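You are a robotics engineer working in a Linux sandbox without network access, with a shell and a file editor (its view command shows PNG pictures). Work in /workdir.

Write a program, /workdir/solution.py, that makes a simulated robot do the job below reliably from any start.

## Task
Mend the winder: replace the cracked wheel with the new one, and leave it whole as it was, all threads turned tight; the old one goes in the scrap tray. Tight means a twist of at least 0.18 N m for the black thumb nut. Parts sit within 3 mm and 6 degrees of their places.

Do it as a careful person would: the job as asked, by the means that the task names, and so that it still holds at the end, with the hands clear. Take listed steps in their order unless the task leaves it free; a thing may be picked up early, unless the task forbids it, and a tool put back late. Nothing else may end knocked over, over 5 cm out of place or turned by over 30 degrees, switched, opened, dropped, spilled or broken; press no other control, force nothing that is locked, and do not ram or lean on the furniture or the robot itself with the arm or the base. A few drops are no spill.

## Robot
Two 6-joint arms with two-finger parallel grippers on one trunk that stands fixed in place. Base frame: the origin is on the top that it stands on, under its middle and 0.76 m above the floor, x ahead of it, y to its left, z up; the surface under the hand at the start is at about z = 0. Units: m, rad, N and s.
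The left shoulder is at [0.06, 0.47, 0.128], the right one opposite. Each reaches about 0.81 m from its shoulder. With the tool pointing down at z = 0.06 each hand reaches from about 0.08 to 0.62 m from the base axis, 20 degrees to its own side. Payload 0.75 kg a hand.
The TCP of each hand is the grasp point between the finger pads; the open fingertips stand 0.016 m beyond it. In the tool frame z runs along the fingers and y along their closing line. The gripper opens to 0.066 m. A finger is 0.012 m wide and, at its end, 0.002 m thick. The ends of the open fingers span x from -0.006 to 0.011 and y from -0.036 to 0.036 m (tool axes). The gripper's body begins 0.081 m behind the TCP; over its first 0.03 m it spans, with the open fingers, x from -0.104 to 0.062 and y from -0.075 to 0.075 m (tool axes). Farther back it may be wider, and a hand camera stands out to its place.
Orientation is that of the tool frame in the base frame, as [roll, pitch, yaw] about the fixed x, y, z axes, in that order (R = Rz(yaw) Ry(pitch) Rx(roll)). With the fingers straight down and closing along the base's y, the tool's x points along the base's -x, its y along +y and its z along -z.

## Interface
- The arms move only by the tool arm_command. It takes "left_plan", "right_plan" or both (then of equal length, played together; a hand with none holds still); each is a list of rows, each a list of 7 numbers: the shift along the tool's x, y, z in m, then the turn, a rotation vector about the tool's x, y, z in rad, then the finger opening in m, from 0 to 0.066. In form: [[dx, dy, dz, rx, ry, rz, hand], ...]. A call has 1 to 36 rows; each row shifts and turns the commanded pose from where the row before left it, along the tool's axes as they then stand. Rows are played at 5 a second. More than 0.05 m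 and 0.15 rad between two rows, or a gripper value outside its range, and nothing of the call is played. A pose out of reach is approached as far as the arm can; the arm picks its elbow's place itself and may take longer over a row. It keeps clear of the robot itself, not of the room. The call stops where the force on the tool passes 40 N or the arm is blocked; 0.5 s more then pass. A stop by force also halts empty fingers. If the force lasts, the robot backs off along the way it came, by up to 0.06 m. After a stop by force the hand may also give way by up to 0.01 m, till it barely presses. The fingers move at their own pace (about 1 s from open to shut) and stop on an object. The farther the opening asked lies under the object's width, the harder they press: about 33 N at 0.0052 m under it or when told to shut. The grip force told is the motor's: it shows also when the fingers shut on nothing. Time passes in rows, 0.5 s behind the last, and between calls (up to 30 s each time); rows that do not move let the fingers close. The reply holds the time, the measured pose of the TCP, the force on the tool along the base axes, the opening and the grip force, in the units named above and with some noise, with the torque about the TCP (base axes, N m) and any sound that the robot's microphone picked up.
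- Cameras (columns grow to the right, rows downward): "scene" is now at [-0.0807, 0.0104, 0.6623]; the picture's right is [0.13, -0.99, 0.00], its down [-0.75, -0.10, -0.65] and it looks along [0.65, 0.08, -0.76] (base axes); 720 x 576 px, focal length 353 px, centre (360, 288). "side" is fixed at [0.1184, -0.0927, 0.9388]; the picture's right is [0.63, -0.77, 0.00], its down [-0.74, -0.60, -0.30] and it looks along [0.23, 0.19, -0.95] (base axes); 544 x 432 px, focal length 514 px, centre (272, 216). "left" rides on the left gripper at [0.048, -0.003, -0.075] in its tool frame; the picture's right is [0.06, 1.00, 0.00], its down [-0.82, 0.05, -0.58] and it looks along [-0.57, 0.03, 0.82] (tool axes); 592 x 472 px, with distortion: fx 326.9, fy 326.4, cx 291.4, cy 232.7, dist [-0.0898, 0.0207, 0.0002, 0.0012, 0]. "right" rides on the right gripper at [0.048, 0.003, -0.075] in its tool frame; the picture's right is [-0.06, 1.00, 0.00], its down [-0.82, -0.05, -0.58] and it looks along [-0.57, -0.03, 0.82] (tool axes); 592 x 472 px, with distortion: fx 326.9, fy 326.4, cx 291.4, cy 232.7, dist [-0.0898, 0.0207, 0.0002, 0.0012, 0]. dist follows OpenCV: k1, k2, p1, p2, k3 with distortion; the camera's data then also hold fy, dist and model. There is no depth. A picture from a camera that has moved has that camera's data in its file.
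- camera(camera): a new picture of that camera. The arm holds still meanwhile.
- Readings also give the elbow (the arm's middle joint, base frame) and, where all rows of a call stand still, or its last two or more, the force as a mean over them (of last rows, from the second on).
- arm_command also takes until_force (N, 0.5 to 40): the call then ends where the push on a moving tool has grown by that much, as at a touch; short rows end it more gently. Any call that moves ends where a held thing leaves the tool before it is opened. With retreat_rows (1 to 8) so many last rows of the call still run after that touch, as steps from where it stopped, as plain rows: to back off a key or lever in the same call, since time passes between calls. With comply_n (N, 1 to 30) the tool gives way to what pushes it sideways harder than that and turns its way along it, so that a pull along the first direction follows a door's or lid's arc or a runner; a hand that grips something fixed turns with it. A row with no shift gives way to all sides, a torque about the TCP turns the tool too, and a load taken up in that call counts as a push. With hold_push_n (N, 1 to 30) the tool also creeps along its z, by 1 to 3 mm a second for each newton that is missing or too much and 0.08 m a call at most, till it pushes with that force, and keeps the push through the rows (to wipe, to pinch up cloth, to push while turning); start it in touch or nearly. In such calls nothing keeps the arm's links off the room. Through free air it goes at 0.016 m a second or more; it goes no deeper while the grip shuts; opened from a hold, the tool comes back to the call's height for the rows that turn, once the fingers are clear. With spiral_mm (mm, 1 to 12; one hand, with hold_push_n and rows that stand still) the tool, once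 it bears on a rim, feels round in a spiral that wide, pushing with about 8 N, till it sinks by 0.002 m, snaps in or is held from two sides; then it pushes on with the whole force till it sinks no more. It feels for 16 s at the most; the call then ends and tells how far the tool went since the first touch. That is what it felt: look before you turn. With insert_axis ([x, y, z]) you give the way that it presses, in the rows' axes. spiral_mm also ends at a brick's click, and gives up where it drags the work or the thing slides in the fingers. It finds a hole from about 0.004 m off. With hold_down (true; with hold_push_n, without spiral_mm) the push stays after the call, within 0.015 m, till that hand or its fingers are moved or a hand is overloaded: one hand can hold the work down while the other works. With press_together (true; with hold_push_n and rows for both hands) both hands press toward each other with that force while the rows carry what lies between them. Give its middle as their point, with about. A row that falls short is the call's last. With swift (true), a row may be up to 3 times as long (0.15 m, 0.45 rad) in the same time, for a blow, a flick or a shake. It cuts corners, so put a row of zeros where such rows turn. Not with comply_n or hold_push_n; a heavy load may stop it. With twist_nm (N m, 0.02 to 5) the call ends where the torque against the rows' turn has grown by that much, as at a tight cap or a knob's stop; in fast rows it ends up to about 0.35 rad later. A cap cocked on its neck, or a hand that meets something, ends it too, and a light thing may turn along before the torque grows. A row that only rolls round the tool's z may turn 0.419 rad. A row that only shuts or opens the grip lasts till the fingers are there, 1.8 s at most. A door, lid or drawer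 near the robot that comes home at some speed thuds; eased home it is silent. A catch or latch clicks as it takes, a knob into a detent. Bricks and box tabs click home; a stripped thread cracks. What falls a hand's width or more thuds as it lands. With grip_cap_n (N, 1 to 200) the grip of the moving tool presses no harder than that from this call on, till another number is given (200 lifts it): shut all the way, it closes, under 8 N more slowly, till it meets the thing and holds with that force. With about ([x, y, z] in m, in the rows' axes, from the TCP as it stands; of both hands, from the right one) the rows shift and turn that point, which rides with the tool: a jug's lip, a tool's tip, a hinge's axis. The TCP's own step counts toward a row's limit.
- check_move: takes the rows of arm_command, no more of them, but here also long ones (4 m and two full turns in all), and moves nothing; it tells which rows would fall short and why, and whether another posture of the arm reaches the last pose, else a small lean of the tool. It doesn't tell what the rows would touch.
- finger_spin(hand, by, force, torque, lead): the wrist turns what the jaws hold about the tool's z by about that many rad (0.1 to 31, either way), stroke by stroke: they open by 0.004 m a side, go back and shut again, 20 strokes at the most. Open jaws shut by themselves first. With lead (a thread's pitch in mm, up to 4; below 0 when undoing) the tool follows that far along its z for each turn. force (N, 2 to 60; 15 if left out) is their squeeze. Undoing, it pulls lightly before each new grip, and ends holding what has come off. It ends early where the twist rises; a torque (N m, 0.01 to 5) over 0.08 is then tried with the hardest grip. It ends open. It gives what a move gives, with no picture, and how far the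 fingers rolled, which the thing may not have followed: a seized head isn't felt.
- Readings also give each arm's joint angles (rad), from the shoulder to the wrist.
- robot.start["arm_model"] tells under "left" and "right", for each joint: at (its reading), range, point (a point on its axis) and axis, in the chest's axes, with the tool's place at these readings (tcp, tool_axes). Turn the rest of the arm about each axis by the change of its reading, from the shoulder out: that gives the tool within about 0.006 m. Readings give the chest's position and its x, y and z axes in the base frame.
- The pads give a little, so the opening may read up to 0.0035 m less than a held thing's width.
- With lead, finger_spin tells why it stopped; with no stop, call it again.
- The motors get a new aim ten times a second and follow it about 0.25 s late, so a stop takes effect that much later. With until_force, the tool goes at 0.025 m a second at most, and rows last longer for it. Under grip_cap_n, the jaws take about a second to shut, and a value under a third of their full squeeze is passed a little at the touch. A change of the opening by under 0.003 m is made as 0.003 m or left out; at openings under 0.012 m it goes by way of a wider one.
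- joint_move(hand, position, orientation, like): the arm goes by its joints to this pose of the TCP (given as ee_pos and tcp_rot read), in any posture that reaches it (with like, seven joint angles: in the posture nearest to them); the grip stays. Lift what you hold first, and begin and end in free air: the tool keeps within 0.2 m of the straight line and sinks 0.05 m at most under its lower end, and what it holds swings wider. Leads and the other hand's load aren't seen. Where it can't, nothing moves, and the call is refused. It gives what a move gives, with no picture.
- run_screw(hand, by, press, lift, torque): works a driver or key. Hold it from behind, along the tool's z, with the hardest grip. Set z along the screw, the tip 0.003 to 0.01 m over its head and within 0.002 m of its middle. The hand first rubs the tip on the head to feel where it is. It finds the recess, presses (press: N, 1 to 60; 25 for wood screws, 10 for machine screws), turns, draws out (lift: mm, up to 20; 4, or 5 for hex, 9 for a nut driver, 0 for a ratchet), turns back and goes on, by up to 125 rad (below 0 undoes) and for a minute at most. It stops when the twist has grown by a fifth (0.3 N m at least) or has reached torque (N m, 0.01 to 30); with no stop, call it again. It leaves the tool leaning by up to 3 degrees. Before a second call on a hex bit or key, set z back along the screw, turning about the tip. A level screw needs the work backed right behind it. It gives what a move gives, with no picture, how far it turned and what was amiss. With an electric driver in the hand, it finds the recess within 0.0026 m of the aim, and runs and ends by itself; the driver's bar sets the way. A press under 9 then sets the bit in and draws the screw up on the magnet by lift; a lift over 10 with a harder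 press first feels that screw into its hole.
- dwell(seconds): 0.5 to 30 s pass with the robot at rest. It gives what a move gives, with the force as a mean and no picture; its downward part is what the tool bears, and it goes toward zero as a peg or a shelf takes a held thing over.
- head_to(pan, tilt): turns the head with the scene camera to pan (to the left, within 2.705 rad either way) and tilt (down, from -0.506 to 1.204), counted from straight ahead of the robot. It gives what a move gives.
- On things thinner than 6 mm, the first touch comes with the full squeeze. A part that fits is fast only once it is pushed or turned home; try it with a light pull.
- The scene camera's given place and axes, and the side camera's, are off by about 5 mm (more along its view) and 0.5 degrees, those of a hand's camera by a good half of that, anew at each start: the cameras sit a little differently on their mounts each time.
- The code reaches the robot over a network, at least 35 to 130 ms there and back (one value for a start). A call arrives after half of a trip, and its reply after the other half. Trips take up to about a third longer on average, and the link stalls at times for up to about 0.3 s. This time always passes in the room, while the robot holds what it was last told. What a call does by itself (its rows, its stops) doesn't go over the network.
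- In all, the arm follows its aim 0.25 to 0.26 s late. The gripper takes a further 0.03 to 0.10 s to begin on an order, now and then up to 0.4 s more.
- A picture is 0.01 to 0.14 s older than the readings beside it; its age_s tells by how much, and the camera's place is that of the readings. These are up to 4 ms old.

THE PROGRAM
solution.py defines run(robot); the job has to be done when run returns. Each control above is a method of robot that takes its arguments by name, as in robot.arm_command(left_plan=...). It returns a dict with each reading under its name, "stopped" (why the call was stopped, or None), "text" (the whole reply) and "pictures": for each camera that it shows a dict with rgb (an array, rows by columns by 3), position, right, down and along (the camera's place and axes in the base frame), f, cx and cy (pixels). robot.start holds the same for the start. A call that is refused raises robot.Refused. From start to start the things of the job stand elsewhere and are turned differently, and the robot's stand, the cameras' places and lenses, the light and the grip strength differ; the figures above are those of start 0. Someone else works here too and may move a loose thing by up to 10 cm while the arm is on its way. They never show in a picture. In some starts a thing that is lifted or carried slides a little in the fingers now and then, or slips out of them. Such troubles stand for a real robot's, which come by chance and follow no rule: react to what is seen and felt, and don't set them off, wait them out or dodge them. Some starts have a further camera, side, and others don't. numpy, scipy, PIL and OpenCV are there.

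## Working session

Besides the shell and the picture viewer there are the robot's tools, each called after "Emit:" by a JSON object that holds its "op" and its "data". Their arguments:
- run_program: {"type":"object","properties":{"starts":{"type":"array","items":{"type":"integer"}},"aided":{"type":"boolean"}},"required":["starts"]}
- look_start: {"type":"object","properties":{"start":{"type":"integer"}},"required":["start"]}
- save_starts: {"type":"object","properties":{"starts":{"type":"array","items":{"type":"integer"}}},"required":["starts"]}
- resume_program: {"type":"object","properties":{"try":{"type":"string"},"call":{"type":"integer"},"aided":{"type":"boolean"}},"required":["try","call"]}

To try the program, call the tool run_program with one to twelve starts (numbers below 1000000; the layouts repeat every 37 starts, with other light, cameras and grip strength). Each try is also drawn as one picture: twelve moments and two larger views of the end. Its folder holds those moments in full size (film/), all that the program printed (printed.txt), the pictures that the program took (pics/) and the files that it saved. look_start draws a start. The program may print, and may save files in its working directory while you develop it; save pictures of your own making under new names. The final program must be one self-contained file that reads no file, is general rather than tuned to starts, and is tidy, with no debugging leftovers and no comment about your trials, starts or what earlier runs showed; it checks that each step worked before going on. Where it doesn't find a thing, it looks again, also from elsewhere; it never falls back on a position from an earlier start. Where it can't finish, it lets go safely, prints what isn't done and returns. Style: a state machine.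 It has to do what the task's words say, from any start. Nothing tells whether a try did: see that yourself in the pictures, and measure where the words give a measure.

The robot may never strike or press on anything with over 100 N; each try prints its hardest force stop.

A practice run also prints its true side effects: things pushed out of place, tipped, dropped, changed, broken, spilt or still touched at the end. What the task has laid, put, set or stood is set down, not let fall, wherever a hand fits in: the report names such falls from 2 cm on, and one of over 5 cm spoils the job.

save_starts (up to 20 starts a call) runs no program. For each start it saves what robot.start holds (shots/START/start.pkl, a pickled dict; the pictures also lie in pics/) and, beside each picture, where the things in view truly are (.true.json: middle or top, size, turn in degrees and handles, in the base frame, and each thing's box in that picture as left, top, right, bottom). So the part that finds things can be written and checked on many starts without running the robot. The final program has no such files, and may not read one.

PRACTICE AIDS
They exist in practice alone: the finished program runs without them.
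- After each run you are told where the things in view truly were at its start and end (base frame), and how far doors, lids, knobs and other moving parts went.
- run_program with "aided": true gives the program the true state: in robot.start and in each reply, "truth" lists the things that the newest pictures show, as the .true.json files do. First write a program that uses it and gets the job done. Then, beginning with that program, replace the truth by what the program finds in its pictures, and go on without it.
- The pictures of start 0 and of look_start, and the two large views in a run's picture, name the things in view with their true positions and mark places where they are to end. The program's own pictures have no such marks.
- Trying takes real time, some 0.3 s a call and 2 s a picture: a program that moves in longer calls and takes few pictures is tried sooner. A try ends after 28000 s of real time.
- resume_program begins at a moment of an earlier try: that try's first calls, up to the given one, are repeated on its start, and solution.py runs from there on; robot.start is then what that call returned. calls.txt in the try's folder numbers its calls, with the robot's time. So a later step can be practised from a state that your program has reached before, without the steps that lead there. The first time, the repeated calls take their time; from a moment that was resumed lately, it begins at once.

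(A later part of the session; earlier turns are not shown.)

```bash
cd /workdir; cat src/f_bench.py
```

```text
# ---------------------------------------------------------------- looking

CLEAR = 88.0        # height at which fingertips and carried parts pass over the winder
EASY_SPAN = 510.0   # distances from the shoulder at which a hand works easily, and at all
FULL_SPAN = 563.0
SWEEP = 2.8         # the wrist rolls from -SWEEP to SWEEP


class Bench:
    """What is known of the work place, and the ways of looking at it."""

    def __init__(self, robot):
        self.robot = robot
        self.arms = [Arm(robot, side) for side in ('left', 'right')]
        self.scene, self.board, self.bare = None, np.eye(4), None
        self.nuts = [Part(name, NUT, level(x, 0, 60), STUD_TOP, 4.5, (25.6, 36))
                     for name, x in (('far nut', STUD_X), ('near nut', -STUD_X))]
        self.bridge = Part('bridge', BRIDGE, level(0, 0, 52), STUD_TOP, 1.5, (19.2, 28))
        self.old = Part('cracked wheel', wheel('brown'), level(0, 0, 26), AXLE_TOP, 13.5, (16.6, 28))
        self.new = Part('new wheel', wheel('red'), level(0, 0, 26), AXLE_TOP, 13.5, (16.6, 28))
        self.tray = Part('scrap tray', TRAY, shell=TRAY_SHELL)
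        self.parts = [self.tray, *self.nuts, self.bridge, self.old, self.new]
        for part in (*self.nuts, self.bridge, self.old):
            part.put(part.seat, seated=True)

    def carried(self, arm):
        return next((part for part in self.parts if part.arm is arm), None)

    def scenery(self, without=None, lowered=0):
        """All known solids, grouped by their poses; a `lowered` board hides nothing that seems to sink into it."""
        return [(WINDER, np.eye(4)), (BOARD, raised(self.board, -lowered))] + [
            (part.shell, part.pose()) for part in self.parts if part is not without and not part.lost]

    def fit(self, views, part, guess, doubt, reaches):
        others = self.scenery(part, lowered=4)
        return Fit(lambda T: [outline(view, view.eye, part.solids, T, others, 3) for view in views],
                   guess, doubt, reaches)

    def winder_edges(self, view, T, spacing=4):
        others = [(solids, T @ place) for solids, place in self.scenery()[1:]]
        return outline(view, np.eye(4), WINDER, T, others, spacing)

    def vacant(self, part, place):
        """Whether no part of the same shape is known to lie at `place`."""
        middle = part.solids[0].box.mean(0)
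        return all(norm(apply(place, middle) - apply(twin.pose(), middle)) > 14 for twin in self.parts
                   if twin is not part and twin.jaws == part.jaws and not twin.lost)

    def candidates(self, view, part, centre=(0, 0), half=400):
        """Places on or near the board where the part seems to stand in this picture, the likeliest first."""
        chart = Chart(view, view.eye, centre, half, BOARD_Z + 0.75 * part.solids[0].z[1]).balance(self.board)
        yaws = np.zeros(1) if part.round else np.arange(-18, 18) * math.pi / 36
        before = 0.0 if part.place is None else yaw_of(part.place)
        places = [level(x, y, BOARD_Z, yaw) for x, y, yaw in chart.matches(part.solids, yaws + before)]
        return [T for T in places if self.vacant(part, T) and self.overhang(T[:3, 3]) < 100]

    # ---- the scene camera

    def overview(self):
        """A scene picture placed by the winder in it, or None without the winder."""
        view = View(self.robot.camera(camera='scene')['pictures']['scene'])
        chart = Chart(view, view.place, (300, 0), 300, 26)
        for x, y, yaw in chart.matches(WINDER, np.arange(-36, 36) * math.pi / 36):
            fit = Fit(lambda T: [self.winder_edges(view, T, 2)], inv(view.place) @ level(x, y, 0, yaw),
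                      spread([5, 5, 4], [0.01, 0.01, 0.05]), (6, 4, 2.5, 2))
            if fit.share > 0.6 and fit.count > 60:
                view.eye = inv(fit.pose)
                return view
        return None

    def chart_board(self):
        """Find the board, and how far each of its cells is from its rim and from anything on it."""
        chart = Chart(self.scene, self.scene.eye, (0, 0), 380, BOARD_Z).balance(self.board)
        for x, y, yaw in chart.matches(BOARD, np.arange(-10, 11) * 0.025, least=0.1)[:1]:
            self.board = level(x, y, 0, yaw)
        bare = cv2.GaussianBlur(chart.likeness('beige', 1.4), (0, 0), 1) > 0.5
        bare |= chart.beside(BOARD[0], self.board) > -5
        margin = cv2.distanceTransform(bare.astype(np.uint8), cv2.DIST_L2, 5) * Chart.CELL
        self.bare = chart.xy, np.minimum(margin, -chart.beside(BOARD[0], self.board))

    # ---- the hand cameras

    def look(self, arm):
        """Take a picture with the hand, and learn from its load and from the winder."""
        view = arm.picture()
        view.mask_fingers(inv(arm.lens()), arm.gap)
        if self.carried(arm):
            view.eye = arm.eye()
            self.sight_load(arm, view, self.carried(arm))
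        view.winder = self.sight_winder(arm, view)
        view.eye = arm.eye()
        return view

    def sight_fingers(self, arm, views, least):
        """Find the open fingers before the camera: they alone are dark in all these pictures."""
        blend = copy(views[0])
        blend.rgb, blend.free = np.max([view.rgb for view in views], 0), np.ones_like(blend.free)
        T, G, S = arm.expect(lambda errors: inv(arm.lens(errors)))
        S += spread([0.1] * 3, [0.001] * 3)
        fit = best_fit(Fit(lambda T: [finger_edges(blend, T, arm.gap)], T, S, (10, 6, 4, 2.5), start)
                       for start in rough_poses(finger_edges(blend, T, arm.gap), T, S))
        if fit.share > least:
            arm.learn((T, G, S), fit)
            arm.fingers_known = True

    def sight_load(self, arm, view, part):
        """See how the part sits in the fingers: as before, slid between them, or also turned."""
        def attempt(slide, turn, reaches):
            doubt = turned(spread([slide, 0.3, 0.8 * slide], [0.005, turn, 0.005]), part.held)
            return self.fit([view], part, part.pose(), doubt, reaches)

        if arm.gap < part.width - 4:
            raise Trouble(f'the {part.name} has slipped from the fingers')
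        fit, slid = attempt(2, 0.01, (10, 5, 2.5, 2.5)), attempt(6, 0.01, (24, 12, 6, 2.5, 2.5))
        if slid.count > 1.15 * fit.count:
            fit = slid
        if fit.share < 0.5:
            fit = best_fit([fit, attempt(6, 0.15, (24, 12, 6, 2.5, 2.5))])
        if fit.share > 0.45:
            part.held = inv(arm.tool()) @ fit.pose

    def sight_winder(self, arm, view):
        """Correct the arm by the winder's outline; returns how many points of it were found."""
        def attempt(wide):
            T, G, S = arm.expect(lambda errors: inv(arm.eye(errors)))
            starts = rough_poses(self.winder_edges(view, T, 12), T, S) if wide else [T]
            reaches = (14, 10, 6, 4, 2.5) if wide else (8, 4, 2.5)
            return (T, G, S), best_fit(Fit(lambda T: [self.winder_edges(view, T)], T, S, reaches, start)
                                       for start in starts)

        expected, fit = attempt(wide=not arm.calibrated)
        in_view = len(self.winder_edges(view, expected[0]))
        if fit.share < 0.7 and in_view > 100:
            doubt = arm.doubt.copy()
            arm.doubt_winder(10)
            second = attempt(wide=True)
            if second[1].share > 0.7 and second[1].count > 1.2 * fit.count:
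                expected, fit = second
            else:
                arm.doubt = doubt
        if fit.share > 0.55 and fit.count >= 30:
            arm.learn(expected, fit)
            return fit.count
        if in_view > 200 and fit.share < 0.35:
            raise Trouble('the winder is not where it was')
        return 0

    def sight(self, view, part, guess, rise=1.0):
        """The part's outline fitted near `guess`, lying as it does there."""
        spin = 0.001 if part.round and tilt_of(guess) < ASKEW else 0.1
        doubt = turned(spread([4, 4, rise], [0.004, 0.004, spin]), guess)
        fit = self.fit([view], part, guess, doubt, (16, 8, 4, 2.5))
        fit.share *= fit.count >= 20
        return fit

    def find(self, arm, part):
        """Look at a part that lies under the hand; returns how far it is from where it was thought."""
        view, before = self.look(arm), part.place
        if part.seated:
            return 0.0
        fit, least = self.sight(view, part, before), 0.55
        if fit.share < 0.9 and tilt_of(before) < ASKEW:
            for guess in self.candidates(view, part, before[:2, 3], 140)[:3]:
                if norm(guess[:2, 3] - fit.pose[:2, 3]) < 8:
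                    least = 0.4  # its colour shows there too
                    break
                other = self.sight(view, part, guess)
                if other.share > max(fit.share + 0.02, 0.65) and other.count > 0.7 * fit.count:
                    fit = other
        if fit.share < least:
            part.lost = True
            raise Trouble(f'the {part.name} is not where it was')
        part.place = upright(fit.pose)
        return norm(part.place[:2, 3] - before[:2, 3])

    def locate(self, views, part, centre):
        """The part's pose, however it lies, if these pictures show it round `centre`, else None."""
        charts = [Chart(view, view.eye, centre, 124, np.arange(0, 100, Chart.CELL)).balance(self.board)
                  for view in views]
        guesses = [raised(T, self.lift(part, T)) for T in carve(charts, part.solids, part.attitudes())]
        flip = pose((0, 0, sum(part.solids[0].z)), (0, math.pi, 0))
        best, most = None, 35
        for place in guesses + [T for T in (part.place, part.seat) if T is not None]:
            for turn in (flip, flip) if part.round else (np.eye(4),):
                place, score = self.appraise(views, part, place @ turn)
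                if score > most and self.vacant(part, place):
                    best, most = upright(place), score
        return best

    def appraise(self, views, part, guess):
        """The part's pose near `guess`, and how well the pictures show it resting there."""
        flat = math.sin(tilt_of(guess)) < ASKEW
        doubt = spread([3] * 3, [0.005 if flat else 0.2] * 2, 0.001 if part.round else 0.1)
        place = self.fit(views, part, guess, doubt, (16, 10, 6, 4, 2.5)).pose
        if not (flat or part.round) and tilt_of(place) < 0.6:
            lying = level(*place[:2, 3], BOARD_Z, yaw_of(place))
            points = apply(raised(lying, 1), part.points)
            if self.room(points, part).min() > 0 > self.overhang(points):  # it has nothing to lean on
                return self.appraise(views, part, lying)
        fits = [self.fit([view], part, place, spread([1] * 3, [0.005] * 3), (4, 2.5)) for view in views]
        lift = self.lift(part, place)
        score = sum(fit.count * fit.share ** 2 for fit in fits) * (sum(fit.count >= 20 for fit in fits) > 1)
        score *= (0.3 + 0.7 * math.exp(-(lift / 5.5) ** 4)) * (1.4 if flat else 1)
        return raised(place, lift * (abs(lift) < 4)), score

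    # ---- room to work

    def room(self, points, without=None):
        """How far each point lies beside the nearest known thing that stands higher."""
        return np.min([solid.distance(apply(inv(place), points))
                       for solids, place in self.scenery(without) for solid in solids], 0)

    def finger_room(self, part, place):
        """The least room round the open hand that takes the part at `place`."""
        return self.room(apply(part.tool_at(place), hand_hull(part.opening)), part).min()

    def lift(self, part, place):
        """How much higher the part would rest on what is under it."""
        lifts = np.arange(-15, 15, 0.5)
        room = self.room(apply(place, part.points) + np.outer(lifts, (0, 0, 1))[:, None], part).min(1)
        return lifts[np.argmax(np.r_[room[:-1] > -2, True])]

    def overhang(self, points):
        """How far these points reach beyond the board's rim."""
        return BOARD[0].distance(apply(inv(self.board), points) * (1, 1, 0)).max()

    def clearance(self):
        """The height at which the hand and its load pass over everything."""
        return max([CLEAR] + [part.heights(part.place).max() + 8 for part in self.parts
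                              if not (part.arm or part.seated or part.lost)])

    def facing(self, arm, part, place, turns=None):
        """`place`, turned as the part's symmetry allows or by one of `turns`, to suit wrist, fingers and camera."""
        outward = math.atan2(place[1, 3], place[0, 3]) if norm(place[:2, 3]) > 20 else None

        def cost(turn):
            option = place @ level(0, 0, 0, turn)
            tool = part.tool_at(option)
            roll = abs(arm.roll_for(tool))
            if not part.round:
                return 100 * (roll > SWEEP) + turn
            view = 0.2 * roll if outward is None else abs(wrap(yaw_of(tool) - outward))
            return 100 * (roll > SWEEP) + view - min(self.finger_room(part, option), 8)

        if turns is None:
            turns = np.arange(16) * math.pi / 8 - yaw_of(place) if part.round else (0, math.pi)
        return place @ level(0, 0, 0, min(turns, key=cost))

    def free_places(self, part, arms):
        """Places on the bare board near the winder and within reach of all `arms`, the best first."""
        cells, margin = self.bare
        body = part.solids[0]
        room = self.room(np.dstack([cells, np.full(margin.shape, BOARD_Z + 1)]), part)
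        slack = np.minimum(2 * (margin - body.r + 6), room - body.r - (4 if part.round else 14))
        span, widest = (np.max([norm(cells - arm.shoulder(), axis=2) for arm in group], 0)
                        for group in (arms, self.arms))
        # What both arms reach is kept free for passing things on, and the far rim for the hand's width.
        far = (cells - self.board[:2, 3]) @ arms[0].from_base(np.eye(4))[:2, 0]
        toll = 150 * (widest < FULL_SPAN + 14) + 3 * np.maximum(span - EASY_SPAN, 0) + 4 * np.maximum(far - 55, 0)
        toll = np.where(span < FULL_SPAN - 11, toll, np.inf)
        options = []
        for way in [(0, 0)] if part.round else [(0, 1), (1, 0)]:
            shifts = [np.multiply(way, round(k * body.half[0] / Chart.CELL)) for k in np.linspace(-1, 1, 7)]
            least = np.min([np.roll(slack, shift, (0, 1)) for shift in shifts], 0)
            cost = norm(cells, axis=2) + np.max([np.roll(toll, shift, (0, 1)) for shift in shifts], 0)
            cost = np.where(least >= 0, cost - 6 * np.minimum(least, 22), np.inf)
            while np.isfinite(cost.min()):
                cell = np.unravel_index(cost.argmin(), cost.shape)
                options.append((cost[cell], *cells[cell], -way[1] * math.pi / 2))
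                cost[norm(cells - cells[cell], axis=2) < 35] = np.inf
        if not options:
            raise Trouble(f'there is no room for the {part.name}')
        return [level(x, y, BOARD_Z, yaw) for _, x, y, yaw in sorted(options)]

    def best_reach(self, arm, part, options):
        """Of (cost, tool pose, opening, ...) options, the best for which the hand has room and reach."""
        best = (np.inf,)
        for cost, tool, opening, *rest in sorted(options, key=lambda option: option[0]):
            if cost >= best[0]:
                break
            hull = apply(raised(tool, -0.8), hand_hull(opening))
            room = self.room(hull, part).min()
            cost += 0.2 * max(5 - room, 0) + max(0.5 - room, 0) + max(self.overhang(hull), 0) / 40
            if room > -1.5 and cost < best[0] and arm.can_reach(tool, self.clearance() - hull[:, 2].min()):
                best = (cost, tool, opening, *rest)
        return best

    def best_hold(self, arm, part):
        """The cost, tool pose, opening and width of this arm's best grip on a part that lies awkwardly."""
        options = []
        for weakness, tool, width in part.holds():
            lean, slant = math.pi - tilt_of(part.place @ tool), abs((part.place @ tool)[2, 1])
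            if lean < 0.9 and slant < 0.7:
                cost = weakness + lean + 2 * slant + part.righting(inv(tool)).min()
                options += [(cost + 8 / play, part.place @ tool, min(width + play + 35 * slant, 66), width)
                            for play in (10, 6)]
        return self.best_reach(arm, part, options)

    def in_tray(self, part):
        if part.lost or part.arm or self.tray.lost:
            return False
        x, y, z = apply(inv(self.tray.place) @ part.place, part.points.mean(0))
        return abs(x) < 42 and abs(y) < 37 and z < 30

    def awkward(self, part):
        """Whether a part that is still needed lies where the usual grip does not take it."""
        if part.seated or part is self.tray or (part is self.old and self.in_tray(part)):
            return False
        if tilt_of(part.place) > ASKEW or part.place[2, 3] > BOARD_Z + 7:
            return True
        arm = min(self.arms, key=lambda arm: arm.span(part.place))
        room = self.finger_room(part, raised(self.facing(arm, part, part.place), 3))
        return arm.span(part.place) > FULL_SPAN or room < 0.5
```

```bash
cd /workdir; cat src/g_hands.py
```

```text
# ---------------------------------------------------------------- handling

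TIGHT = 0.18        # N m
SEAT_RATE = 0.7     # N m that a seated nut gains for each further rad


class Hands(Bench):
    """The ways of handling the parts."""

    def __init__(self, robot):
        super().__init__(robot)
        self.active, self.in_work = None, None

    def hand_for(self, *places):
        """The arm that reaches all these places best, ready for work."""
        def cost(arm):
            span = max(arm.span(place) for place in places)
            return max(span, FULL_SPAN), arm is not self.active, span
        return self.engage(min(self.arms, key=cost))

    def engage(self, arm):
        if self.active not in (None, arm):
            self.rest(self.active)
        self.active = arm
        if not arm.calibrated:
            self.calibrate(arm)
        return arm

    def station(self, arm, point, z, span, yaw):
        """An upright tool pose over `point`, or as near to it as `span` from the shoulder allows."""
        away = point - arm.shoulder()
        return level(*(arm.shoulder() + away * min(1, span / norm(away))), z + self.clearance() - CLEAR, yaw) @ DOWN

    def calibrate(self, arm):
        """Look at the winder from several sides, to learn the arm's errors and friction."""
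        if not self.carried(arm):
            arm.opening = 66
        first, views = yaw_of(arm.tool()), []
        for z, span, turn in ((170, 510, 0), (140, 520, 1.5), (125, 540, 0),
                              (125, 490, 2.2), (125, 460, 0.8), (150, 520, -0.6)):
            goal = self.station(arm, np.zeros(2), z, span, first)
            goal = goal @ level(0, 0, 0, -turn * arm.chain.roll_sense * np.sign(arm.roll_for(goal)))
            arm.move(raised(goal, max(0, self.clearance() - self.lowest(arm, goal))))
            views.append(self.look(arm))
            if len(views) >= 3 and not arm.fingers_known:
                self.sight_fingers(arm, views, least=1.04 - 0.04 * len(views))
            if len(views) >= 3 and arm.fingers_known and sum(view.winder > 100 for view in views) >= 2:
                arm.calibrated = True
                return
        raise Trouble(f'the {arm.side} hand does not see both its fingers and the winder')

    def hunt(self, part):
        """Look for the part from four sides: where it was, where the scene picture hints, then everywhere."""
        hints = [T[:2, 3] for T in self.candidates(self.scene, part)]
        if part.place is not None:
            hints = sorted([part.place[:2, 3], *hints], key=lambda point: norm(point - part.place[:2, 3]))
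        searched = []
        for centre in hints + [apply(self.board, (0, y, 0))[:2] for y in (0, -190, 190)]:
            if any(norm(centre - point) < 70 for point in searched):
                continue
            searched.append(centre)
            place = self.locate(self.scan(centre), part, centre)
            if place is None:
                continue
            if part.seat is not None and part.on_seat(place, THREAD + 4 if part in self.nuts else 2.2):
                height = np.clip(place[2, 3] - part.seat[2, 3], 0, THREAD if part in self.nuts else 0)
                return part.put(raised(part.seat, height), seated=True)
            if not part.round and place[:2, 0] @ part.place[:2, 0] < 0:
                place = place @ level(0, 0, 0, math.pi)
            return part.put(place)
        raise Trouble(f'the {part.name} is not to be seen')

    def scan(self, centre):
        """Four pictures from over the board near `centre`, each with the wrist rolled further."""
        point = apply(self.board, np.clip(apply(inv(self.board), (*centre, 0)), (-120, -220, 0), (60, 220, 0)))
        arm = self.hand_for(pose(point))
        self.rise(arm)
        arm.opening, views = 66, []
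        for roll in np.array([2.1, 0.7, -0.7, -2.1]) * math.copysign(1, arm.q[ROLL]):
            goal = self.station(arm, point[:2], 140, 530, 0)
            arm.move(goal @ level(0, 0, 0, (roll - arm.roll_for(goal)) * arm.chain.roll_sense))
            views.append(self.look(arm))
        return views

    def lowest(self, arm, tool):
        """The height of the lowest point of the hand and its load, with the tool at this pose."""
        part = self.carried(arm)
        low = apply(tool, hand_hull(arm.gap))[:, 2].min()
        return min(low, part.heights(tool @ part.held).min()) if part else low

    def rise(self, arm):
        """Go straight up till the hand and its load are clear."""
        low = self.lowest(arm, arm.tool())
        if low < self.clearance() - 5:
            arm.move(raised(arm.tool(), self.clearance() - low), step=5, free=low > 70 or not self.carried(arm))

    def travel(self, arm, goal):
        """Go over the tool pose `goal`, clear of everything."""
        self.rise(arm)
        arm.move(raised(goal, self.clearance() - self.lowest(arm, goal)))

    def rest(self, arm):
        self.rise(arm)
        arm.move(arm.from_base(level(220, math.copysign(360, arm.chain.points[0, 1]), 220) @ DOWN))
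        self.active = None

    def approach(self, arm, part, usual=True):
        """Bring the open fingers round the part, for the usual grip or else for the one chosen."""
        self.rise(arm)
        self.in_work, arm.opening = part, part.opening
        for _ in range(5):
            if usual:
                part.turn_frame(self.facing(arm, part, part.place))
            hover = max(15, part.heights(part.place).max() + 3 - apply(part.tool_at(part.place), TIPS)[2])
            self.travel(arm, part.tool_at(part.place))
            if usual and self.find(arm, part) > 12:
                continue
            arm.reach(raised(part.tool_at(part.place), hover + 2), within=3)
            if self.find(arm, part) > 5:
                continue
            arm.line_up(part.tool_at(part.place), TIPS, hover)
            self.find(arm, part)
            if norm(arm.miss(part.tool_at(part.place), TIPS)) < 2.5:
                z = apply(part.tool_at(part.place), TIPS)[2]
                if arm.settle(z, 2.2 if usual else 1.2, tries=5) > 3.5:
                    raise Trouble(f'the fingers do not get down round the {part.name}')
                return
        raise Trouble(f'the hand does not get over the {part.name}')

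    def close(self, arm, part):
        arm.grip(0)
        if abs(arm.gap - part.width) > 2.8:
            raise Trouble(f'the fingers did not close on the {part.name}')

    def carry_off(self, arm, part):
        """Lift the part that the fingers have closed on; they have centred and squared it."""
        squared = level(0, 0, 0, yaw_of(arm.tool()) - yaw_of(part.tool_at(part.place))) @ part.place
        squared[:3, 3] = part.place[:3, 3]
        held = inv(arm.tool()) @ squared
        held[1, 3] = part.held[1, 3]
        part.arm, part.held, part.seated = arm, held, False
        arm.doubt_winder(0.5)
        self.rise(arm)
        self.look(arm)

    def take(self, arm, part, usual=True):
        self.approach(arm, part, usual)
        self.close(arm, part)
        self.carry_off(arm, part)

    def fetch(self, part, target):
        """Take the part in a hand that reaches `target`, passing it over the board if need be."""
        if min(max(arm.span(part.place), arm.span(target)) for arm in self.arms) > FULL_SPAN:
            giver, taker = (min(self.arms, key=lambda arm: arm.span(T)) for T in (part.place, target))
            if giver is not taker and taker.span(part.place) > FULL_SPAN:
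                self.take(self.engage(giver), part)
                self.park(part, self.arms)
        self.take(self.hand_for(part.place, target), part)

    def retrieve(self, part):
        """Take a part that lies awkwardly by whatever grip serves best, and lay it down anew."""
        holds = {arm: self.best_hold(arm, part) for arm in self.arms}
        arm = min(holds, key=lambda arm: holds[arm][0])
        if np.isinf(holds[arm][0]):
            raise Trouble(f'no hand can take the {part.name} as it lies')
        _, tool, part.opening, part.width = holds[arm]
        part.held = inv(tool) @ part.place
        self.take(self.engage(arm), part, usual=False)
        self.lay_down(part)

    def let_go(self, part, seated=False):
        arm, place, opening = part.arm, part.pose(), part.opening
        arm.play(arm.rows_bearing())
        part.put(upright(place), seated)
        arm.grip(opening)

    def set_down(self, part, place):
        """Lower the part, which hangs over `place`, till it stands; then let go and draw back."""
        arm, z = part.arm, place[2, 3]
        arm.reach(raised(part.tool_at(place), 12), within=3, tries=2, step=10)
        self.look(arm)
        for _ in range(4):
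            reached = arm.sink(part.held[:3, 3], z, press=6)
            if reached > z + 4:
                raise Trouble(f'something is in the way of the {part.name}')
            if reached > z - 3:
                break
            z = reached
        self.let_go(part)
        arm.move(raised(arm.tool(), 28), step=5)

    def park(self, part, arms=()):
        """Stand a part that is held by the usual grip on the board, and see it standing."""
        arm = part.arm
        places = [self.facing(arm, part, place) for place in self.free_places(part, arms or [arm])[:3]]
        place = max(places, key=lambda place: min(self.finger_room(part, place), 6))
        self.travel(arm, part.tool_at(place))
        self.set_down(part, place)
        self.find(arm, part)

    def lay_down(self, part):
        """Put a part on the board however it is held, as nearly upright as the hand can lean."""
        arm, options = self.engage(part.arm), []
        places = self.free_places(part, [arm])
        turns = np.arange(16) * math.pi / 8 if part.round else (0, math.pi)
        for cost, lean in sorted(zip(part.righting(part.held), LEANS), key=lambda pair: pair[0])[:30]:
            attitude = pose(turn=turn_of(lean @ part.held))
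            attitude = level(0, 0, -part.heights(attitude).min(), -math.atan2(*attitude[1::-1, 0])) @ attitude
            for (rank, place), turn in product(enumerate(places), turns):
                place = place @ level(0, 0, 0, turn) @ attitude
                options.append((cost + 0.03 * rank, part.tool_at(place), part.opening, place))
        cost, *choice = self.best_reach(arm, part, options)
        if np.isinf(cost):
            raise Trouble(f'there is no room to lay the {part.name} down')
        self.travel(arm, choice[0])
        self.set_down(part, choice[-1])
        self.rise(arm)
        part.lost = True

    def slip_on(self, part):
        """Bring the carried part onto its pin or pins."""
        arm = part.arm
        entry = self.facing(arm, part, raised(part.seat, part.pin - part.seat[2, 3]))
        self.travel(arm, part.tool_at(entry))
        for _ in range(4):
            self.look(arm)
            arm.reach(raised(part.tool_at(entry), 9), within=3, step=8)
            self.look(arm)
            foot = part.held[:3, 3]
            arm.line_up(part.tool_at(entry), foot, 6)
            z = arm.sink(foot, part.pin, press=6)
            for radius in (3, 4, 5, 6, 7):
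                if z > part.pin - 2.5:
                    z = arm.rub(foot, entry[:3, 3], radius)
            arm.doubt_winder(0.5)
            if z <= part.pin - 2.5:
                return entry
            self.rise(arm)
        raise Trouble(f'the {part.name} does not go onto its place')

    def slide_home(self, part):
        """Put the carried wheel or bridge on its seat, let go and see it lying there."""
        arm, entry = part.arm, self.slip_on(part)
        foot, seat = part.held[:3, 3], part.seat[2, 3]
        arm.move(raised(part.tool_at(entry), seat - part.pin), step=2.5, free=False)
        z = arm.sink(foot, seat, press=4)
        for radius in (3, 5, 7):
            if z > seat + 2:
                arm.sink(foot, seat, press=8)
                z = arm.rub(foot, entry[:3, 3], radius)
        if z > seat + 4:
            raise Trouble(f'the {part.name} does not slide home')
        self.let_go(part, seated=True)
        self.check_seat(arm, part)

    def check_seat(self, arm, part):
        """Draw back and see from up to three sides whether the part lies on its seat."""
        self.rise(arm)
        for turn in (0, 1.2, -2.4):
            if turn:
                arm.move(arm.tool() @ level(0, 0, 0, turn))
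            fit = self.sight(self.look(arm), part, part.seat, rise=3)
            if fit.share > 0.55 and part.on_seat(fit.pose):
                return part.put(part.seat, seated=True)
        raise Trouble(f'the {part.name} does not lie on its seat')

    def wind_back(self, arm, nut, to):
        """Open the fingers round the nut on its stud and grip it anew, at the start of a stroke."""
        z = max(nut.place[2, 3] + nut.grip - 0.5, nut.seat[2, 3] + 6)
        arm.play(arm.rows_bearing() + arm.rows_still(3, 42))
        if arm.height() < nut.seat[2, 3] + 4:
            arm.settle(z + 1, 3, tries=7)
        if arm.height() < nut.seat[2, 3] + 3:
            raise Trouble(f'the fingers hang too low to turn the {nut.name}')
        arm.play(arm.rows_rolling(to - arm.roll()) + arm.rows_still())
        arm.doubt_winder(0.5)
        self.look(arm)
        arm.line_up(level(*nut.seat[:2, 3], z + TIP, yaw_of(arm.tool())) @ DOWN, TIPS, 0)
        if abs(arm.settle(z, 2.2, tries=8)) > 5:
            raise Trouble(f'the fingers do not get level with the {nut.name}')
        self.close(arm, nut)

    def thread(self, nut, turn):
        """Keep count of the nut's height on its stud as it is turned clockwise."""
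        height = nut.place[2, 3] - nut.seat[2, 3] - PITCH * turn / (2 * math.pi)
        nut.place = raised(nut.seat, np.clip(height, 0, THREAD))

    def unscrew(self, arm, nut):
        """Turn the nut stroke by stroke under a light pull, till it follows that pull."""
        for _ in range(14):
            self.wind_back(arm, nut, SWEEP)
            before, pull = arm.height(), -arm.friction[1, SHOULDER] - 0.012
            arm.play(arm.rows_bearing(pull) + arm.rows_rolling(-SWEEP - arm.roll()) + arm.rows_still(2))
            for _ in range(2):
                if 1.8 < arm.height() - before < 4.5:
                    arm.play(arm.rows_bearing(pull - 0.003) + arm.rows_still(2))
            if arm.height() - before > 4:
                nut.place = raised(nut.place, arm.height() - before)
                return self.carry_off(arm, nut)
            self.thread(nut, -2 * SWEEP)
        raise Trouble(f'the {nut.name} does not come off')

    def screw_down(self, arm, nut):
        """Turn the nut in steps that shorten as its twist grows, till a fresh grip finds it tight."""
        free, twists, aim = [0.05], [], TIGHT + 0.08
        for _ in range(15):
            self.wind_back(arm, nut, -SWEEP)
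            rows, step = arm.rows_bearing(arm.friction[1, SHOULDER]), 0.06
            twists.append(0.0)
            while arm.roll() + step < SWEEP + 0.1 and min(twists[-2:]) < aim - 0.02:
                arm.play(rows + arm.rows_rolling(step))
                self.thread(nut, step)
                twist = arm.twist()
                if twist < 0.12:
                    free.append(twist)
                twists.append(twist - max(np.median(free), 0))
                longest = 0.12 if max(twists[-8:]) > 0.14 else 0.38
                rows, step = [], np.clip((aim - twists[-1]) / SEAT_RATE, 0.03, longest)
            if arm.roll() < 0.3 - SWEEP:
                print(f'The {nut.name} is tight, at about {np.mean(twists[-2:]):.2f} N m.')
                arm.play(arm.rows_bearing())
                return arm.grip(nut.opening)
        self.unscrew(arm, nut)
        raise Trouble(f'the {nut.name} did not come tight')
```

```bash
cd /workdir; cat src/h_job.py; cat dev/tail1.py
```

```text
# ---------------------------------------------------------------- the job

SETBACKS = 12
STEPS = dict(undo_nuts='undoing the thumb nuts', lift_bridge='lifting the bridge off',
             scrap_wheel='putting the cracked wheel in the scrap tray', fit_wheel='fitting the new wheel',
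             fit_bridge='putting the bridge back', screw_nuts='tightening the thumb nuts',
             withdraw='drawing the hands back')


class Job(Hands):
    """The state machine. Each state does what is still to do of its step and names the next state.

    After a setback it goes through recover, survey, search and tidy back to the step at hand.
    """

    def __init__(self, robot):
        super().__init__(robot)
        self.step, self.tight, self.setbacks = 'undo_nuts', [], 0

    def run(self, state='survey'):
        while state != 'done':
            if state in STEPS:
                self.step = state
            state = self.attempt(getattr(self, state)) or ('recover' if self.setbacks <= SETBACKS else 'give_up')

    def attempt(self, action, *arguments):
        try:
            return action(*arguments)
        except (Trouble, self.robot.Refused, np.linalg.LinAlgError) as trouble:
            print(f'Setback in {action.__name__}: {trouble}.')
            self.setbacks += 1
            return None

    def survey(self):
        """Find the winder and the bare board in the scene picture, with the arms out of the way."""
        for arm in sorted(self.arms, key=lambda arm: arm is not self.active):
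            self.rest(arm)
        view = self.overview()
        for pan, tilt in ((0, 0.95), (0.5, 0.9), (-0.5, 0.9), (0, 0.7)):
            if view is None:
                self.robot.head_to(pan=pan, tilt=tilt)
                view = self.overview()
        if view is None:
            raise Trouble('the winder is not to be seen')
        winder = view.place @ inv(view.eye)
        shift = np.eye(4) if self.scene is None else self.scene.eye @ inv(self.scene.place) @ winder
        if norm(shift[:2, 3]) + 150 * abs(yaw_of(shift)) > 6:
            for part in self.parts:
                part.lost |= not (part.seated or part.arm)
        for arm in self.arms:
            arm.assume_winder(winder)
        self.scene = view
        self.chart_board()
        for part in self.parts:
            if part.place is None:
                for place in self.candidates(view, part)[:1]:
                    part.put(place)
        return 'search'

    def search(self):
        """Empty the hands and find whatever is missing."""
        for part in self.parts:
            if part.arm:
                self.lay_down(part)
        for part in self.parts:
            if part.lost:
                self.hunt(part)
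        return 'tidy'

    def tidy(self):
        """Stand whatever lies awkwardly upright on the board."""
        for part in self.parts:
            for _ in range(4):
                if self.awkward(part):
                    self.retrieve(part)
                    self.hunt(part)
            if self.awkward(part):
                raise Trouble(f'the {part.name} does not come to stand upright')
        return self.step

    def undo_nuts(self):
        for nut in self.nuts:
            if nut.seated:
                arm = self.hand_for(*(each.seat for each in self.nuts), self.tray.place)
                self.approach(arm, nut)
                self.unscrew(arm, nut)
                self.park(nut)
        return 'lift_bridge'

    def lift_bridge(self):
        if self.bridge.seated:
            self.take(self.hand_for(self.bridge.seat), self.bridge)
            self.park(self.bridge)
        return 'scrap_wheel'

    def scrap_wheel(self):
        if self.in_tray(self.old):
            return 'fit_wheel'
        self.fetch(self.old, self.tray.place)
        arm = self.old.arm
        for _ in range(4):
            # Turned toward a corner of the tray, the camera sees two of its walls.
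            place = self.facing(arm, self.old, raised(self.tray.place, 4), np.arange(1, 8, 2) * math.pi / 4)
            self.travel(arm, self.old.tool_at(place))
            if self.find(arm, self.tray) > 10:
                continue
            arm.move(raised(self.old.tool_at(place), 32))
            if self.find(arm, self.tray) > 10:
                continue
            self.set_down(self.old, place)
            self.find(arm, self.old)
            self.find(arm, self.tray)
            if self.in_tray(self.old):
                return 'fit_wheel'
            break
        raise Trouble('the scrap tray does not stay in place')

    def fit_wheel(self):
        if not self.new.seated:
            self.fetch(self.new, self.new.seat)
            self.slide_home(self.new)
        return 'fit_bridge'

    def fit_bridge(self):
        if not self.bridge.seated:
            self.fetch(self.bridge, self.bridge.seat)
            self.slide_home(self.bridge)
        return 'screw_nuts'

    def screw_nuts(self):
        for nut in self.nuts:
            if nut in self.tight:
                continue
            if nut.seated:
                arm = self.hand_for(nut.seat)
                self.approach(arm, nut)
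            else:
                self.fetch(nut, nut.seat)
                arm = nut.arm
                self.slip_on(nut)
                arm.sink(nut.held[:3, 3], nut.seat[2, 3] + THREAD, press=2)
                self.let_go(nut, seated=True)
                nut.place = raised(nut.seat, THREAD)
            self.screw_down(arm, nut)
            self.check_seat(arm, nut)
            self.tight.append(nut)
        return 'withdraw'

    def withdraw(self):
        if self.active:
            self.rest(self.active)
        print('The winder is mended and the cracked wheel lies in the scrap tray.')
        return 'done'

    def recover(self):
        """Free the hands from whatever they touch, and doubt the place of the part in work."""
        for arm in self.arms:
            self.ease(arm)
        if self.in_work and not self.in_work.arm and self.in_work not in self.tight:
            self.in_work.lost = True
        self.in_work = None
        return 'survey'

    def ease(self, arm):
        """Stop pressing, and open the fingers unless they still carry a part."""
        part = self.carried(arm)
        if part:
            arm.play(arm.rows_bearing() + arm.rows_still(3))
            if arm.gap < part.width - 4:
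                part.put(part.pose())
                part.lost = True
        elif arm.opening < 28:
            arm.grip(min(max(arm.gap + 9, 28), 66))

    def give_up(self):
        """Set down what is held, draw the hands back and tell what is left to do."""
        for arm in sorted(self.arms, key=lambda arm: arm is not self.active):
            self.attempt(self.ease, arm)
            for way in (self.lay_down, self.lower):
                if self.carried(arm):
                    self.attempt(way, self.carried(arm))
            self.attempt(self.rest, arm)
        print('Not done: ' + ', '.join(list(STEPS.values())[list(STEPS).index(self.step):]) + '.')
        return 'done'

    def lower(self, part):
        """Let the part down onto whatever is under it."""
        for _ in range(40):
            z = part.arm.height() - 8
            if part.arm.sink(TIPS, z, press=4) > z + 5:
                break
        self.let_go(part)


def run(robot):
    Job(robot).run()


import pickle, io, base64
np.set_printoptions(precision=1, suppress=True, linewidth=200)
CP = None
TR = []
class Rec:
    def __init__(s, robot): s.r=robot; s.start=robot.start; s.Refused=robot.Refused; s.log=[]; s.n0=0; s.t=0; s.depth=0
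    def __getattr__(s, n):
        def f(**k):
            try: r=getattr(s.r,n)(**k)
            except s.Refused as e:
                s.log.append((n,k,str(e))); note('REFUSED',n,e); raise
            s.t=r.get('t',s.t)
            s.log.append((n,k,{**r,'pictures':{c:{**p,'rgb':cv2.imencode('.png',p['rgb'])[1] if not isinstance(s.r,Replay) else None} for c,p in r.get('pictures',{}).items()}}))
            extra=[l for l in r['text'].split('\n') if n!="camera" and "joints allow" not in l and "stops so far" not in l and not l.startswith(('left_','right_','chest','head','t:'))]
            if r['stopped'] or extra: note('!!',n,r['stopped'],extra)
            return r
        return f
    def n(s): return s.n0+len(s.log)
    def dump(s,name,obj):
        class P(pickle.Pickler):
            def persistent_id(p,o):
                if o is s: return 'ROBOT'
                if isinstance(o,type) and globals().get(o.__name__) is o and o.__module__==Rec.__module__: return o.__name__
                if isinstance(o,list):
                    for k in ('NUT','BRIDGE','TRAY','TRAY_SHELL','WINDER','BOARD'):
                        if globals().get(k) is o: return k
                return None
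        if not isinstance(s.r,Replay):
            with open(f'cp_{s.n():03d}_{name}.pkl','wb') as f: P(f).dump((s.n(),name,obj))
    def load(s,data):
        class U(pickle.Unpickler):
            def persistent_load(u,k): return s if k=='ROBOT' else globals()[k]
        s.n0,name,obj=U(io.BytesIO(base64.b64decode(data))).load(); return name,obj
class Replay:
    class Refused(Exception): pass
    class End(BaseException): pass
    def __init__(s,path): s.start,s.log,s.cp=pickle.load(open(path,'rb')); s.i=0
    def __getattr__(s,n):
        def f(**k):
            if s.i>=len(s.log) or s.log[s.i][0]!=n: raise Replay.End()
            r=s.log[s.i][2]; s.i+=1
            if isinstance(r,str): raise s.Refused(r)
            return {**r,'pictures':{c:{**p,'rgb':cv2.imdecode(p['rgb'],1)} for c,p in r['pictures'].items()}}
        return f
def note(*a):
    TR.append(f'{R.n():4d} {R.t:5.0f} '+' '*R.depth+' '.join(str(x) for x in a))
def show(x):
    if isinstance(x,np.floating): x=float(x)
    if isinstance(x,Part): return x.name
    if isinstance(x,Arm): return x.side
    if isinstance(x,np.ndarray) and x.shape==(4,4): return f'{x[:3,3]}/{yaw_of(x):.2f}'+(f'/t{math.degrees(tilt_of(x)):.0f}' if tilt_of(x)>0.01 else '')
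    if isinstance(x,float): return f'{x:.2f}'
    if isinstance(x,(View,list,tuple,np.ndarray)): return ''
    return str(x)
def traced(cls,name,after=None,before=True):
    f=getattr(cls,name)
    def g(self,*a,**k):
        n0=R.n()
        if before: note(name,*map(show,a)); R.depth+=1
        try: r=f(self,*a,**k)
        except Trouble as e:
            if not getattr(e,'told',0): note('TROUBLE in',name,e); e.told=1
            raise
        finally: R.depth-=before
        if after:
            t=after(self,r,R.n()-n0,*a)
            if t: note(name+':',t)
        return r
    setattr(cls,name,g)
def where(a): 
    T=a.tool(); return f'tip {apply(T,TIPS)} yaw {yaw_of(T):.2f} tilt {180-math.degrees(tilt_of(T)):.1f} gap {a.gap:.1f}'
LAST=[]
_fit=Fit.__init__
def fit_init(self,*a,**k): _fit(self,*a,**k); LAST.append(self)
Fit.__init__=fit_init
def fits():
    t=' '.join(f'{f.share:.2f}/{f.count}' for f in LAST); LAST.clear(); return t
_look=Bench.look
VIEWS={}
def look(self,arm):
    LAST.clear(); before=arm.tool()
    try: v=_look(self,arm)
    except Trouble: note('look failed',fits()); raise
    p=self.carried(arm)
    note('look',fits(),'jump',arm.tool()[:3,3]-before[:3,3],where(arm),*([] if not p else ['held',p.held[:3,3]-(2,0,TIP+p.grip),np.degrees(turn_of(p.held@DOWN))]))
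    if isinstance(R.r,Replay): v.scenery=self.scenery(); VIEWS[R.n()]=v
    return v
Bench.look=look
traced(Bench,'sight',lambda s,r,n,v,p,g,*a:f'{p.name} {fits()} {show(r.pose)} from {show(g)}',False)
traced(Bench,'sight_fingers',lambda s,r,n,arm,*a:f'{arm.side} {arm.fingers_known} {fits()} {arm.errors[arm.MOUNT][:3]}',False)
traced(Bench,'candidates',lambda s,r,n,v,p,*a:f'{p.name} {[show(x) for x in r]}',False)
traced(Bench,'overview',lambda s,r,n:fits()+' '+(show(r.place@inv(r.eye)) if r else 'none'),False)
traced(Bench,'free_places',lambda s,r,n,*a:f'{len(r)} '+show(r[0]),False)
APP=[]
traced(Bench,'appraise',lambda s,r,n,*a:(APP.append(r),LAST.clear()) and None,False)
def located(s,r,n,views,p,c):
    t=' | '.join(f'{sc:.0f} {show(T)}' for T,sc in sorted(APP,key=lambda a:-a[1])[:4]); APP.clear()
    return f'{p.name} round {np.array(c)} -> {show(r)} :: {t}'
traced(Bench,'locate',located,False)
traced(Bench,'best_reach',lambda s,r,n,arm,p,o:f'{arm.side} {len(o)} options, least {min([x[0] for x in o]+[99]):.2f} -> '+' '.join(show(x) for x in r),False)
for m in HAND_METHODS if 'HAND_METHODS' in globals() else ('calibrate','rest','approach','carry_off','set_down','slip_on','slide_home','check_seat','unscrew','screw_down','let_go','hunt','retrieve','lay_down'):
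    if hasattr(Hands,m): traced(Hands,m)
traced(Hands,'close',lambda s,r,n,arm,*a:where(arm)+f' roll {arm.roll():.2f} M {arm.twist():.2f}',False)
traced(Arm,'twist',lambda s,r,n:(f'{r:.2f} roll {s.roll():.2f} '+where(s)) if r>0.1 else None,False)
traced(Arm,'line_up',lambda s,r,n,g,p,h,*a:f'{n} calls miss {s.miss(g,p)} h {s.height(p)-apply(g,p)[2]:.1f}',False)
traced(Arm,'sink',lambda s,r,n,p,z,*a:f'to {z:.1f} at {apply(s.tool(),p)}',False)
traced(Arm,'rub',lambda s,r,n,p,t,rad:f'{rad} at {apply(s.tool(),p)}',False)
def state(name):
    f=getattr(Job,name)
    def g(self):
        R.dump(name,self); note('=====',name); return f(self)
    g.__name__=name
    setattr(Job,name,g)
for m in ('survey','undo_nuts','lift_bridge','scrap_wheel','fit_wheel','fit_bridge','screw_nuts','search','tidy','withdraw','recover','give_up'):
    if hasattr(Job,m): state(m)
_run=run
def run(robot):
    global R
    R=Rec(robot)
    try:
        cp=robot.cp if isinstance(robot,Replay) else CP
        if cp:
            name,job=R.load(cp); job.run(name)
        else: _run(R)
    finally:
        if not isinstance(robot,Replay):
            open('trace.txt','w').write('\n'.join(TR)+'\n')
            pickle.dump((robot.start,R.log,CP),open('log.pkl','wb'))
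```

```bash
cd /workdir; ls runs | tail -40; grep -h "look " runs/027_start118/trace.txt | sed -n 1,60p | cut -c1-220
```

```text
023_start40
023_start41
024_start40
024_start42
025_start100
025_start101
025_start102
025_start103
025_start104
025_start105
025_start106
025_start107
025_start108
025_start109
025_start110
025_start111
026_start112
026_start113
026_start114
026_start115
026_start116
026_start117
026_start118
026_start119
026_start120
026_start121
026_start122
026_start123
027_start118
027_start124
027_start125
027_start126
027_start127
027_start128
027_start129
027_start130
027_start131
027_start132
027_start133
027_start134
   5    18  look 0.75/289 0.75/290 0.75/290 0.42/139 jump [ 1.2 12.6 -4.1] tip [-10.   31.9 148.4] yaw -0.03 tilt 4.3 gap 66.0
   7    22  look 0.85/260 0.47/141 0.85/260 0.85/260 jump [ 1.6 -0.4 -0.5] tip [ -5.6  13.9 117.5] yaw -1.50 tilt 1.0 gap 66.0
   9    26  look 0.83/311 0.83/311 0.83/311 0.83/311 jump [1.5 1.  0.8] tip [  0.3   1.4 105.5] yaw 0.00 tilt 0.2 gap 66.0
  11    29  look 0.89/282 jump [ 0.4  0.1 -0.2] tip [41.6  0.8 87. ] yaw -0.00 tilt 0.4 gap 36.1
  16    35  look 0.88/262 jump [-0.  -0.2 -0.1] tip [40.1 -0.2 76.5] yaw -0.00 tilt 0.4 gap 36.1
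  21    42  look 0.88/253 jump [0.1 0.2 0.1] tip [41.9 -0.7 79.5] yaw -0.00 tilt 1.5 gap 36.1
  25    49  look 0.87/182 jump [0.3 0.1 0.2] tip [41.6 -0.8 68.9] yaw 2.41 tilt 0.8 gap 42.1
  34    67  look 0.91/196 jump [0.2 0.3 0.2] tip [42.1 -0.9 69.5] yaw 2.41 tilt 0.4 gap 41.6
  49    97  look 0.87/201 jump [-0.2 -0.2  0. ] tip [41.  -0.6 71.3] yaw 2.41 tilt 1.2 gap 41.9
  55   110  look 0.90/172 jump [ 0.2 -0.4  0.2] tip [40.7  0.9 67.3] yaw 2.41 tilt 0.7 gap 41.9
  63   126  look 0.88/172 jump [ 0.2 -0.6  0.1] tip [40.8  0.3 67. ] yaw 2.41 tilt 0.6 gap 41.4
  68   137  look 0.91/200 jump [ 0.1 -0.1  0.2] tip [41.3 -0.9 69.3] yaw 2.40 tilt 1.0 gap 41.9
  73   148  look 0.92/219 jump [-0.1 -0.1  0. ] tip [41.5 -1.3 72.9] yaw 2.40 tilt 1.3 gap 41.6
  80   161   look 0.75/61 0.75/60 0.84/148 jump [-0.3 -0.2 -0.2] tip [40.4 -0.3 94.2] yaw 1.71 tilt 1.4 gap 24.8 held [-2.6  0.2  1.6] [-1.1 -0.8 -0. ]
  84   176  look 0.85/71 0.85/71 0.00/0 jump [0. 0. 0.] tip [-79.8 125.7  26.3] yaw 2.36 tilt 1.6 gap 24.8 held [-2.6  0.2  1.5] [-1.1 -0.7 -0. ]
  89   184 look 0.00/0 jump [0. 0. 0.] tip [-80.7 128.6  43. ] yaw 2.36 tilt 2.2 gap 35.9
  92   190  look 0.97/354 jump [ 0.3  0.6 -0.4] tip [-40.6  -0.3  86.4] yaw 3.14 tilt 0.4 gap 35.9
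  94   191  look 0.94/313 jump [-0.  -0.1 -0.1] tip [-41.  -0.  79.] yaw -3.14 tilt 0.3 gap 35.9
  97   195  look 0.96/345 jump [ 0.   0.3 -0.2] tip [-39.8  -1.9  79. ] yaw -3.14 tilt 1.6 gap 35.9
 101   200  look 0.94/165 jump [ 0.2 -0.1 -0.6] tip [-40.1  -1.8  63.5] yaw 2.27 tilt 0.4 gap 41.9
 111   220  look 0.96/184 jump [ 0.2 -0.  -0.8] tip [-41.1  -0.6  69.1] yaw 2.27 tilt 1.4 gap 41.6
 121   238  look 0.97/183 jump [ 0.4 -0.1 -0.6] tip [-40.1   0.1  66.6] yaw 2.28 tilt 1.3 gap 41.6
 128   252  look 0.98/192 jump [ 0.2 -0.4 -0.5] tip [-40.8  -0.   69.5] yaw 2.27 tilt 1.4 gap 41.6
 137   268  look 0.98/190 jump [ 0.6 -0.8 -0.5] tip [-40.3   2.1  67.2] yaw 2.28 tilt 0.9 gap 41.6
 146   285  look 0.99/197 jump [ 0.  -0.4 -0.6] tip [-40.3  -0.4  71.2] yaw 2.28 tilt 1.2 gap 41.6
 152   298  look 0.98/189 jump [ 0.  -0.1 -0.5] tip [-41.5  -0.4  71.1] yaw 2.28 tilt 1.1 gap 41.9
 158   309   look 0.79/64 0.80/63 0.80/151 jump [-0.  -0.3 -0.5] tip [-42.2   1.1  88.7] yaw 1.60 tilt 1.0 gap 24.8 held [-3.1  0.1  3.3] [-0.7 -1.2 -0. ]
 163   325  look 0.92/77 0.92/77 1.00/28 jump [0. 0. 0.] tip [-83.2  79.1  30.5] yaw 2.74 tilt 1.5 gap 24.8 held [-3.2  0.2  3.3] [-0.7 -1.2 -0. ]
 168   332 look 0.00/0 jump [0. 0. 0.] tip [-84.2  87.   41.4] yaw 2.74 tilt 2.4 gap 35.9
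 171   343  look 0.97/342 jump [-0.1 -0.3  0.2] tip [ 2.3 -0.4 87.7] yaw -0.01 tilt 0.3 gap 27.8
 174   346  look 0.86/248 jump [0.2 0.2 0. ] tip [ 1.5  0.5 67.6] yaw 0.00 tilt 0.4 gap 27.8
 178   352  look 0.90/273 jump [-0.1 -0.2  0. ] tip [ 2.8 -1.6 69.5] yaw -0.00 tilt 2.3 gap 27.8
 182   358  look 0.83/224 0.83/224 0.95/337 jump [-0.1 -0.2  0.2] tip [ 1.   0.9 89.7] yaw -0.00 tilt 0.9 gap 19.1 held [0.8 0.2 1.4] [-1.  -0.4 -0.1]
 185   366  look 0.88/233 0.89/234 0.00/0 jump [0. 0. 0.] tip [103.2 133.   22.5] yaw -1.57 tilt 1.3 gap 19.1 held [-0.3  0.2  2.9] [-1.  -0.  -0.1]
 190   373 look 0.74/54 jump [-4.9  2.8 -0.2] tip [ 93.2 135.8  37.7] yaw -1.57 tilt 2.7 gap 28.3
 193   380  look 0.86/231 jump [0.1 0.1 0.4] tip [ 1.4 -2.3 87.6] yaw -1.57 tilt 0.4 gap 28.3
 195   382  look 0.81/233 jump [0.3 0.1 0.3] tip [ 0.8 -0.9 56.7] yaw -1.57 tilt 0.5 gap 28.3
 199   388  look 0.82/225 jump [ 0.1 -0.1  0.2] tip [ 0.9 -4.3 57.7] yaw -1.57 tilt 1.2 gap 28.3
 203   396  look 0.91/128 0.91/128 0.85/192 jump [-0.2  0.5 -0.4] tip [-0.2 -0.8 98.6] yaw -1.57 tilt 1.0 gap 16.6 held [-0.5  0.2  0.7] [-0.4 -1.  -0. ]
 205   401 look 0.97/138 0.97/138 0.10/1 jump [0. 0. 0.] tip [  5.9 195.7 107.5] yaw 0.79 tilt 1.7 gap 16.6 held [-0.5  0.2  0.9] [-0.4 -1.2 -0. ]
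 207   403 look 0.99/142 0.99/142 0.00/0 jump [0. 0. 0.] tip [  5.8 194.7  59.4] yaw 0.79 tilt 1.5 gap 16.6 held [-0.5  0.2  0.8] [-0.4 -1.5 -0. ]
 209   406  look 0.99/143 0.99/143 0.00/0 jump [0. 0. 0.] tip [  4.8 194.7  38.8] yaw 0.79 tilt 1.5 gap 16.6 held [-0.6  0.2  0.8] [-0.4 -1.6 -0. ]
 214   413 look 0.00/0 jump [0. 0. 0.] tip [  0.7 196.8  56.3] yaw 0.79 tilt 2.6 gap 27.6
 215   413 look 0.00/0 jump [0. 0. 0.] tip [  0.7 196.8  56.3] yaw 0.79 tilt 2.6 gap 27.6
 219   424  look 0.79/308 0.79/308 0.79/308 0.79/308 jump [ 0.5 -4.7  3.1] tip [-14.2 -28.5 151.4] yaw -0.03 tilt 1.6 gap 66.0
 221   429  look 0.93/259 0.93/259 0.46/139 0.93/259 jump [ 0.2  3.5 -1.8] tip [-12.5 -12.5 119.8] yaw 1.50 tilt 0.8 gap 66.0
 223   433  look 0.83/318 0.83/318 0.83/318 0.83/318 jump [-0.4 -0.1  1. ] tip [ -2.    0.8 106.4] yaw 0.01 tilt 0.6 gap 66.0
 225   438  look 0.00/0 jump [0. 0. 0.] tip [ -22.9 -186.    80.9] yaw -1.57 tilt 0.7 gap 28.1
 228   441  look 0.00/0 jump [0. 0. 0.] tip [ -20.  -190.    37.1] yaw -1.57 tilt 0.1 gap 28.1
 230   443  look 0.00/0 jump [0. 0. 0.] tip [ -16.8 -186.1   35.1] yaw -1.57 tilt 2.4 gap 28.1
 234   452  look 0.97/131 0.97/131 0.00/0 jump [0. 0. 0.] tip [ -19.6 -186.4  103.9] yaw -1.58 tilt 0.8 gap 16.6 held [-1.5 -0.1  0.7] [ 0.1 -0.6  0. ]
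 236   458   look 0.99/134 0.99/134 0.78/148 jump [ 0.5 -0.2 -0.7] tip [  0.6   0.8 104.8] yaw 1.18 tilt 0.6 gap 16.6 held [-1.3 -0.   0.3] [-0.  -0.8 -0. ]
 238   460   look 1.00/137 1.00/137 0.95/181 jump [ 0.6  0.3 -0.6] tip [ 0.4 -1.2 80.2] yaw 1.18 tilt 1.3 gap 16.6 held [-1.3  0.   0.4] [-0.1 -0.9 -0. ]
 246   474   look 1.00/219 jump [ 0.1  0.1 -0.7] tip [ 1.5  0.9 80.9] yaw 1.18 tilt 1.4 gap 27.6
 250   486  look 0.56/70 0.59/82 0.58/81 0.60/83 0.61/84 jump [-0.1 -1.2  0.3] tip [ 89.8 134.3  82.9] yaw -1.57 tilt 0.9 gap 27.6
 252   488  look 0.82/28 jump [0. 0. 0.] tip [ 93.4 136.1  23.8] yaw -1.58 tilt 0.7 gap 27.6
 256   494  look 0.70/21 jump [0. 0. 0.] tip [ 97.7 132.8  21.6] yaw -1.57 tilt 2.0 gap 27.6
 259   499  look 0.53/66 0.57/78 0.57/78 0.58/79 0.58/79 jump [0. 0. 0.] tip [ 93.6 135.5  87.9] yaw -1.57 tilt 0.1 gap 27.6
 261   502  look 0.74/23 jump [0. 0. 0.] tip [ 96.5 136.2  26.5] yaw -1.57 tilt 0.1 gap 27.6
 264   505  look 0.71/22 jump [0. 0. 0.] tip [ 97.2 134.3  21.8] yaw -1.57 tilt 1.7 gap 27.6
```

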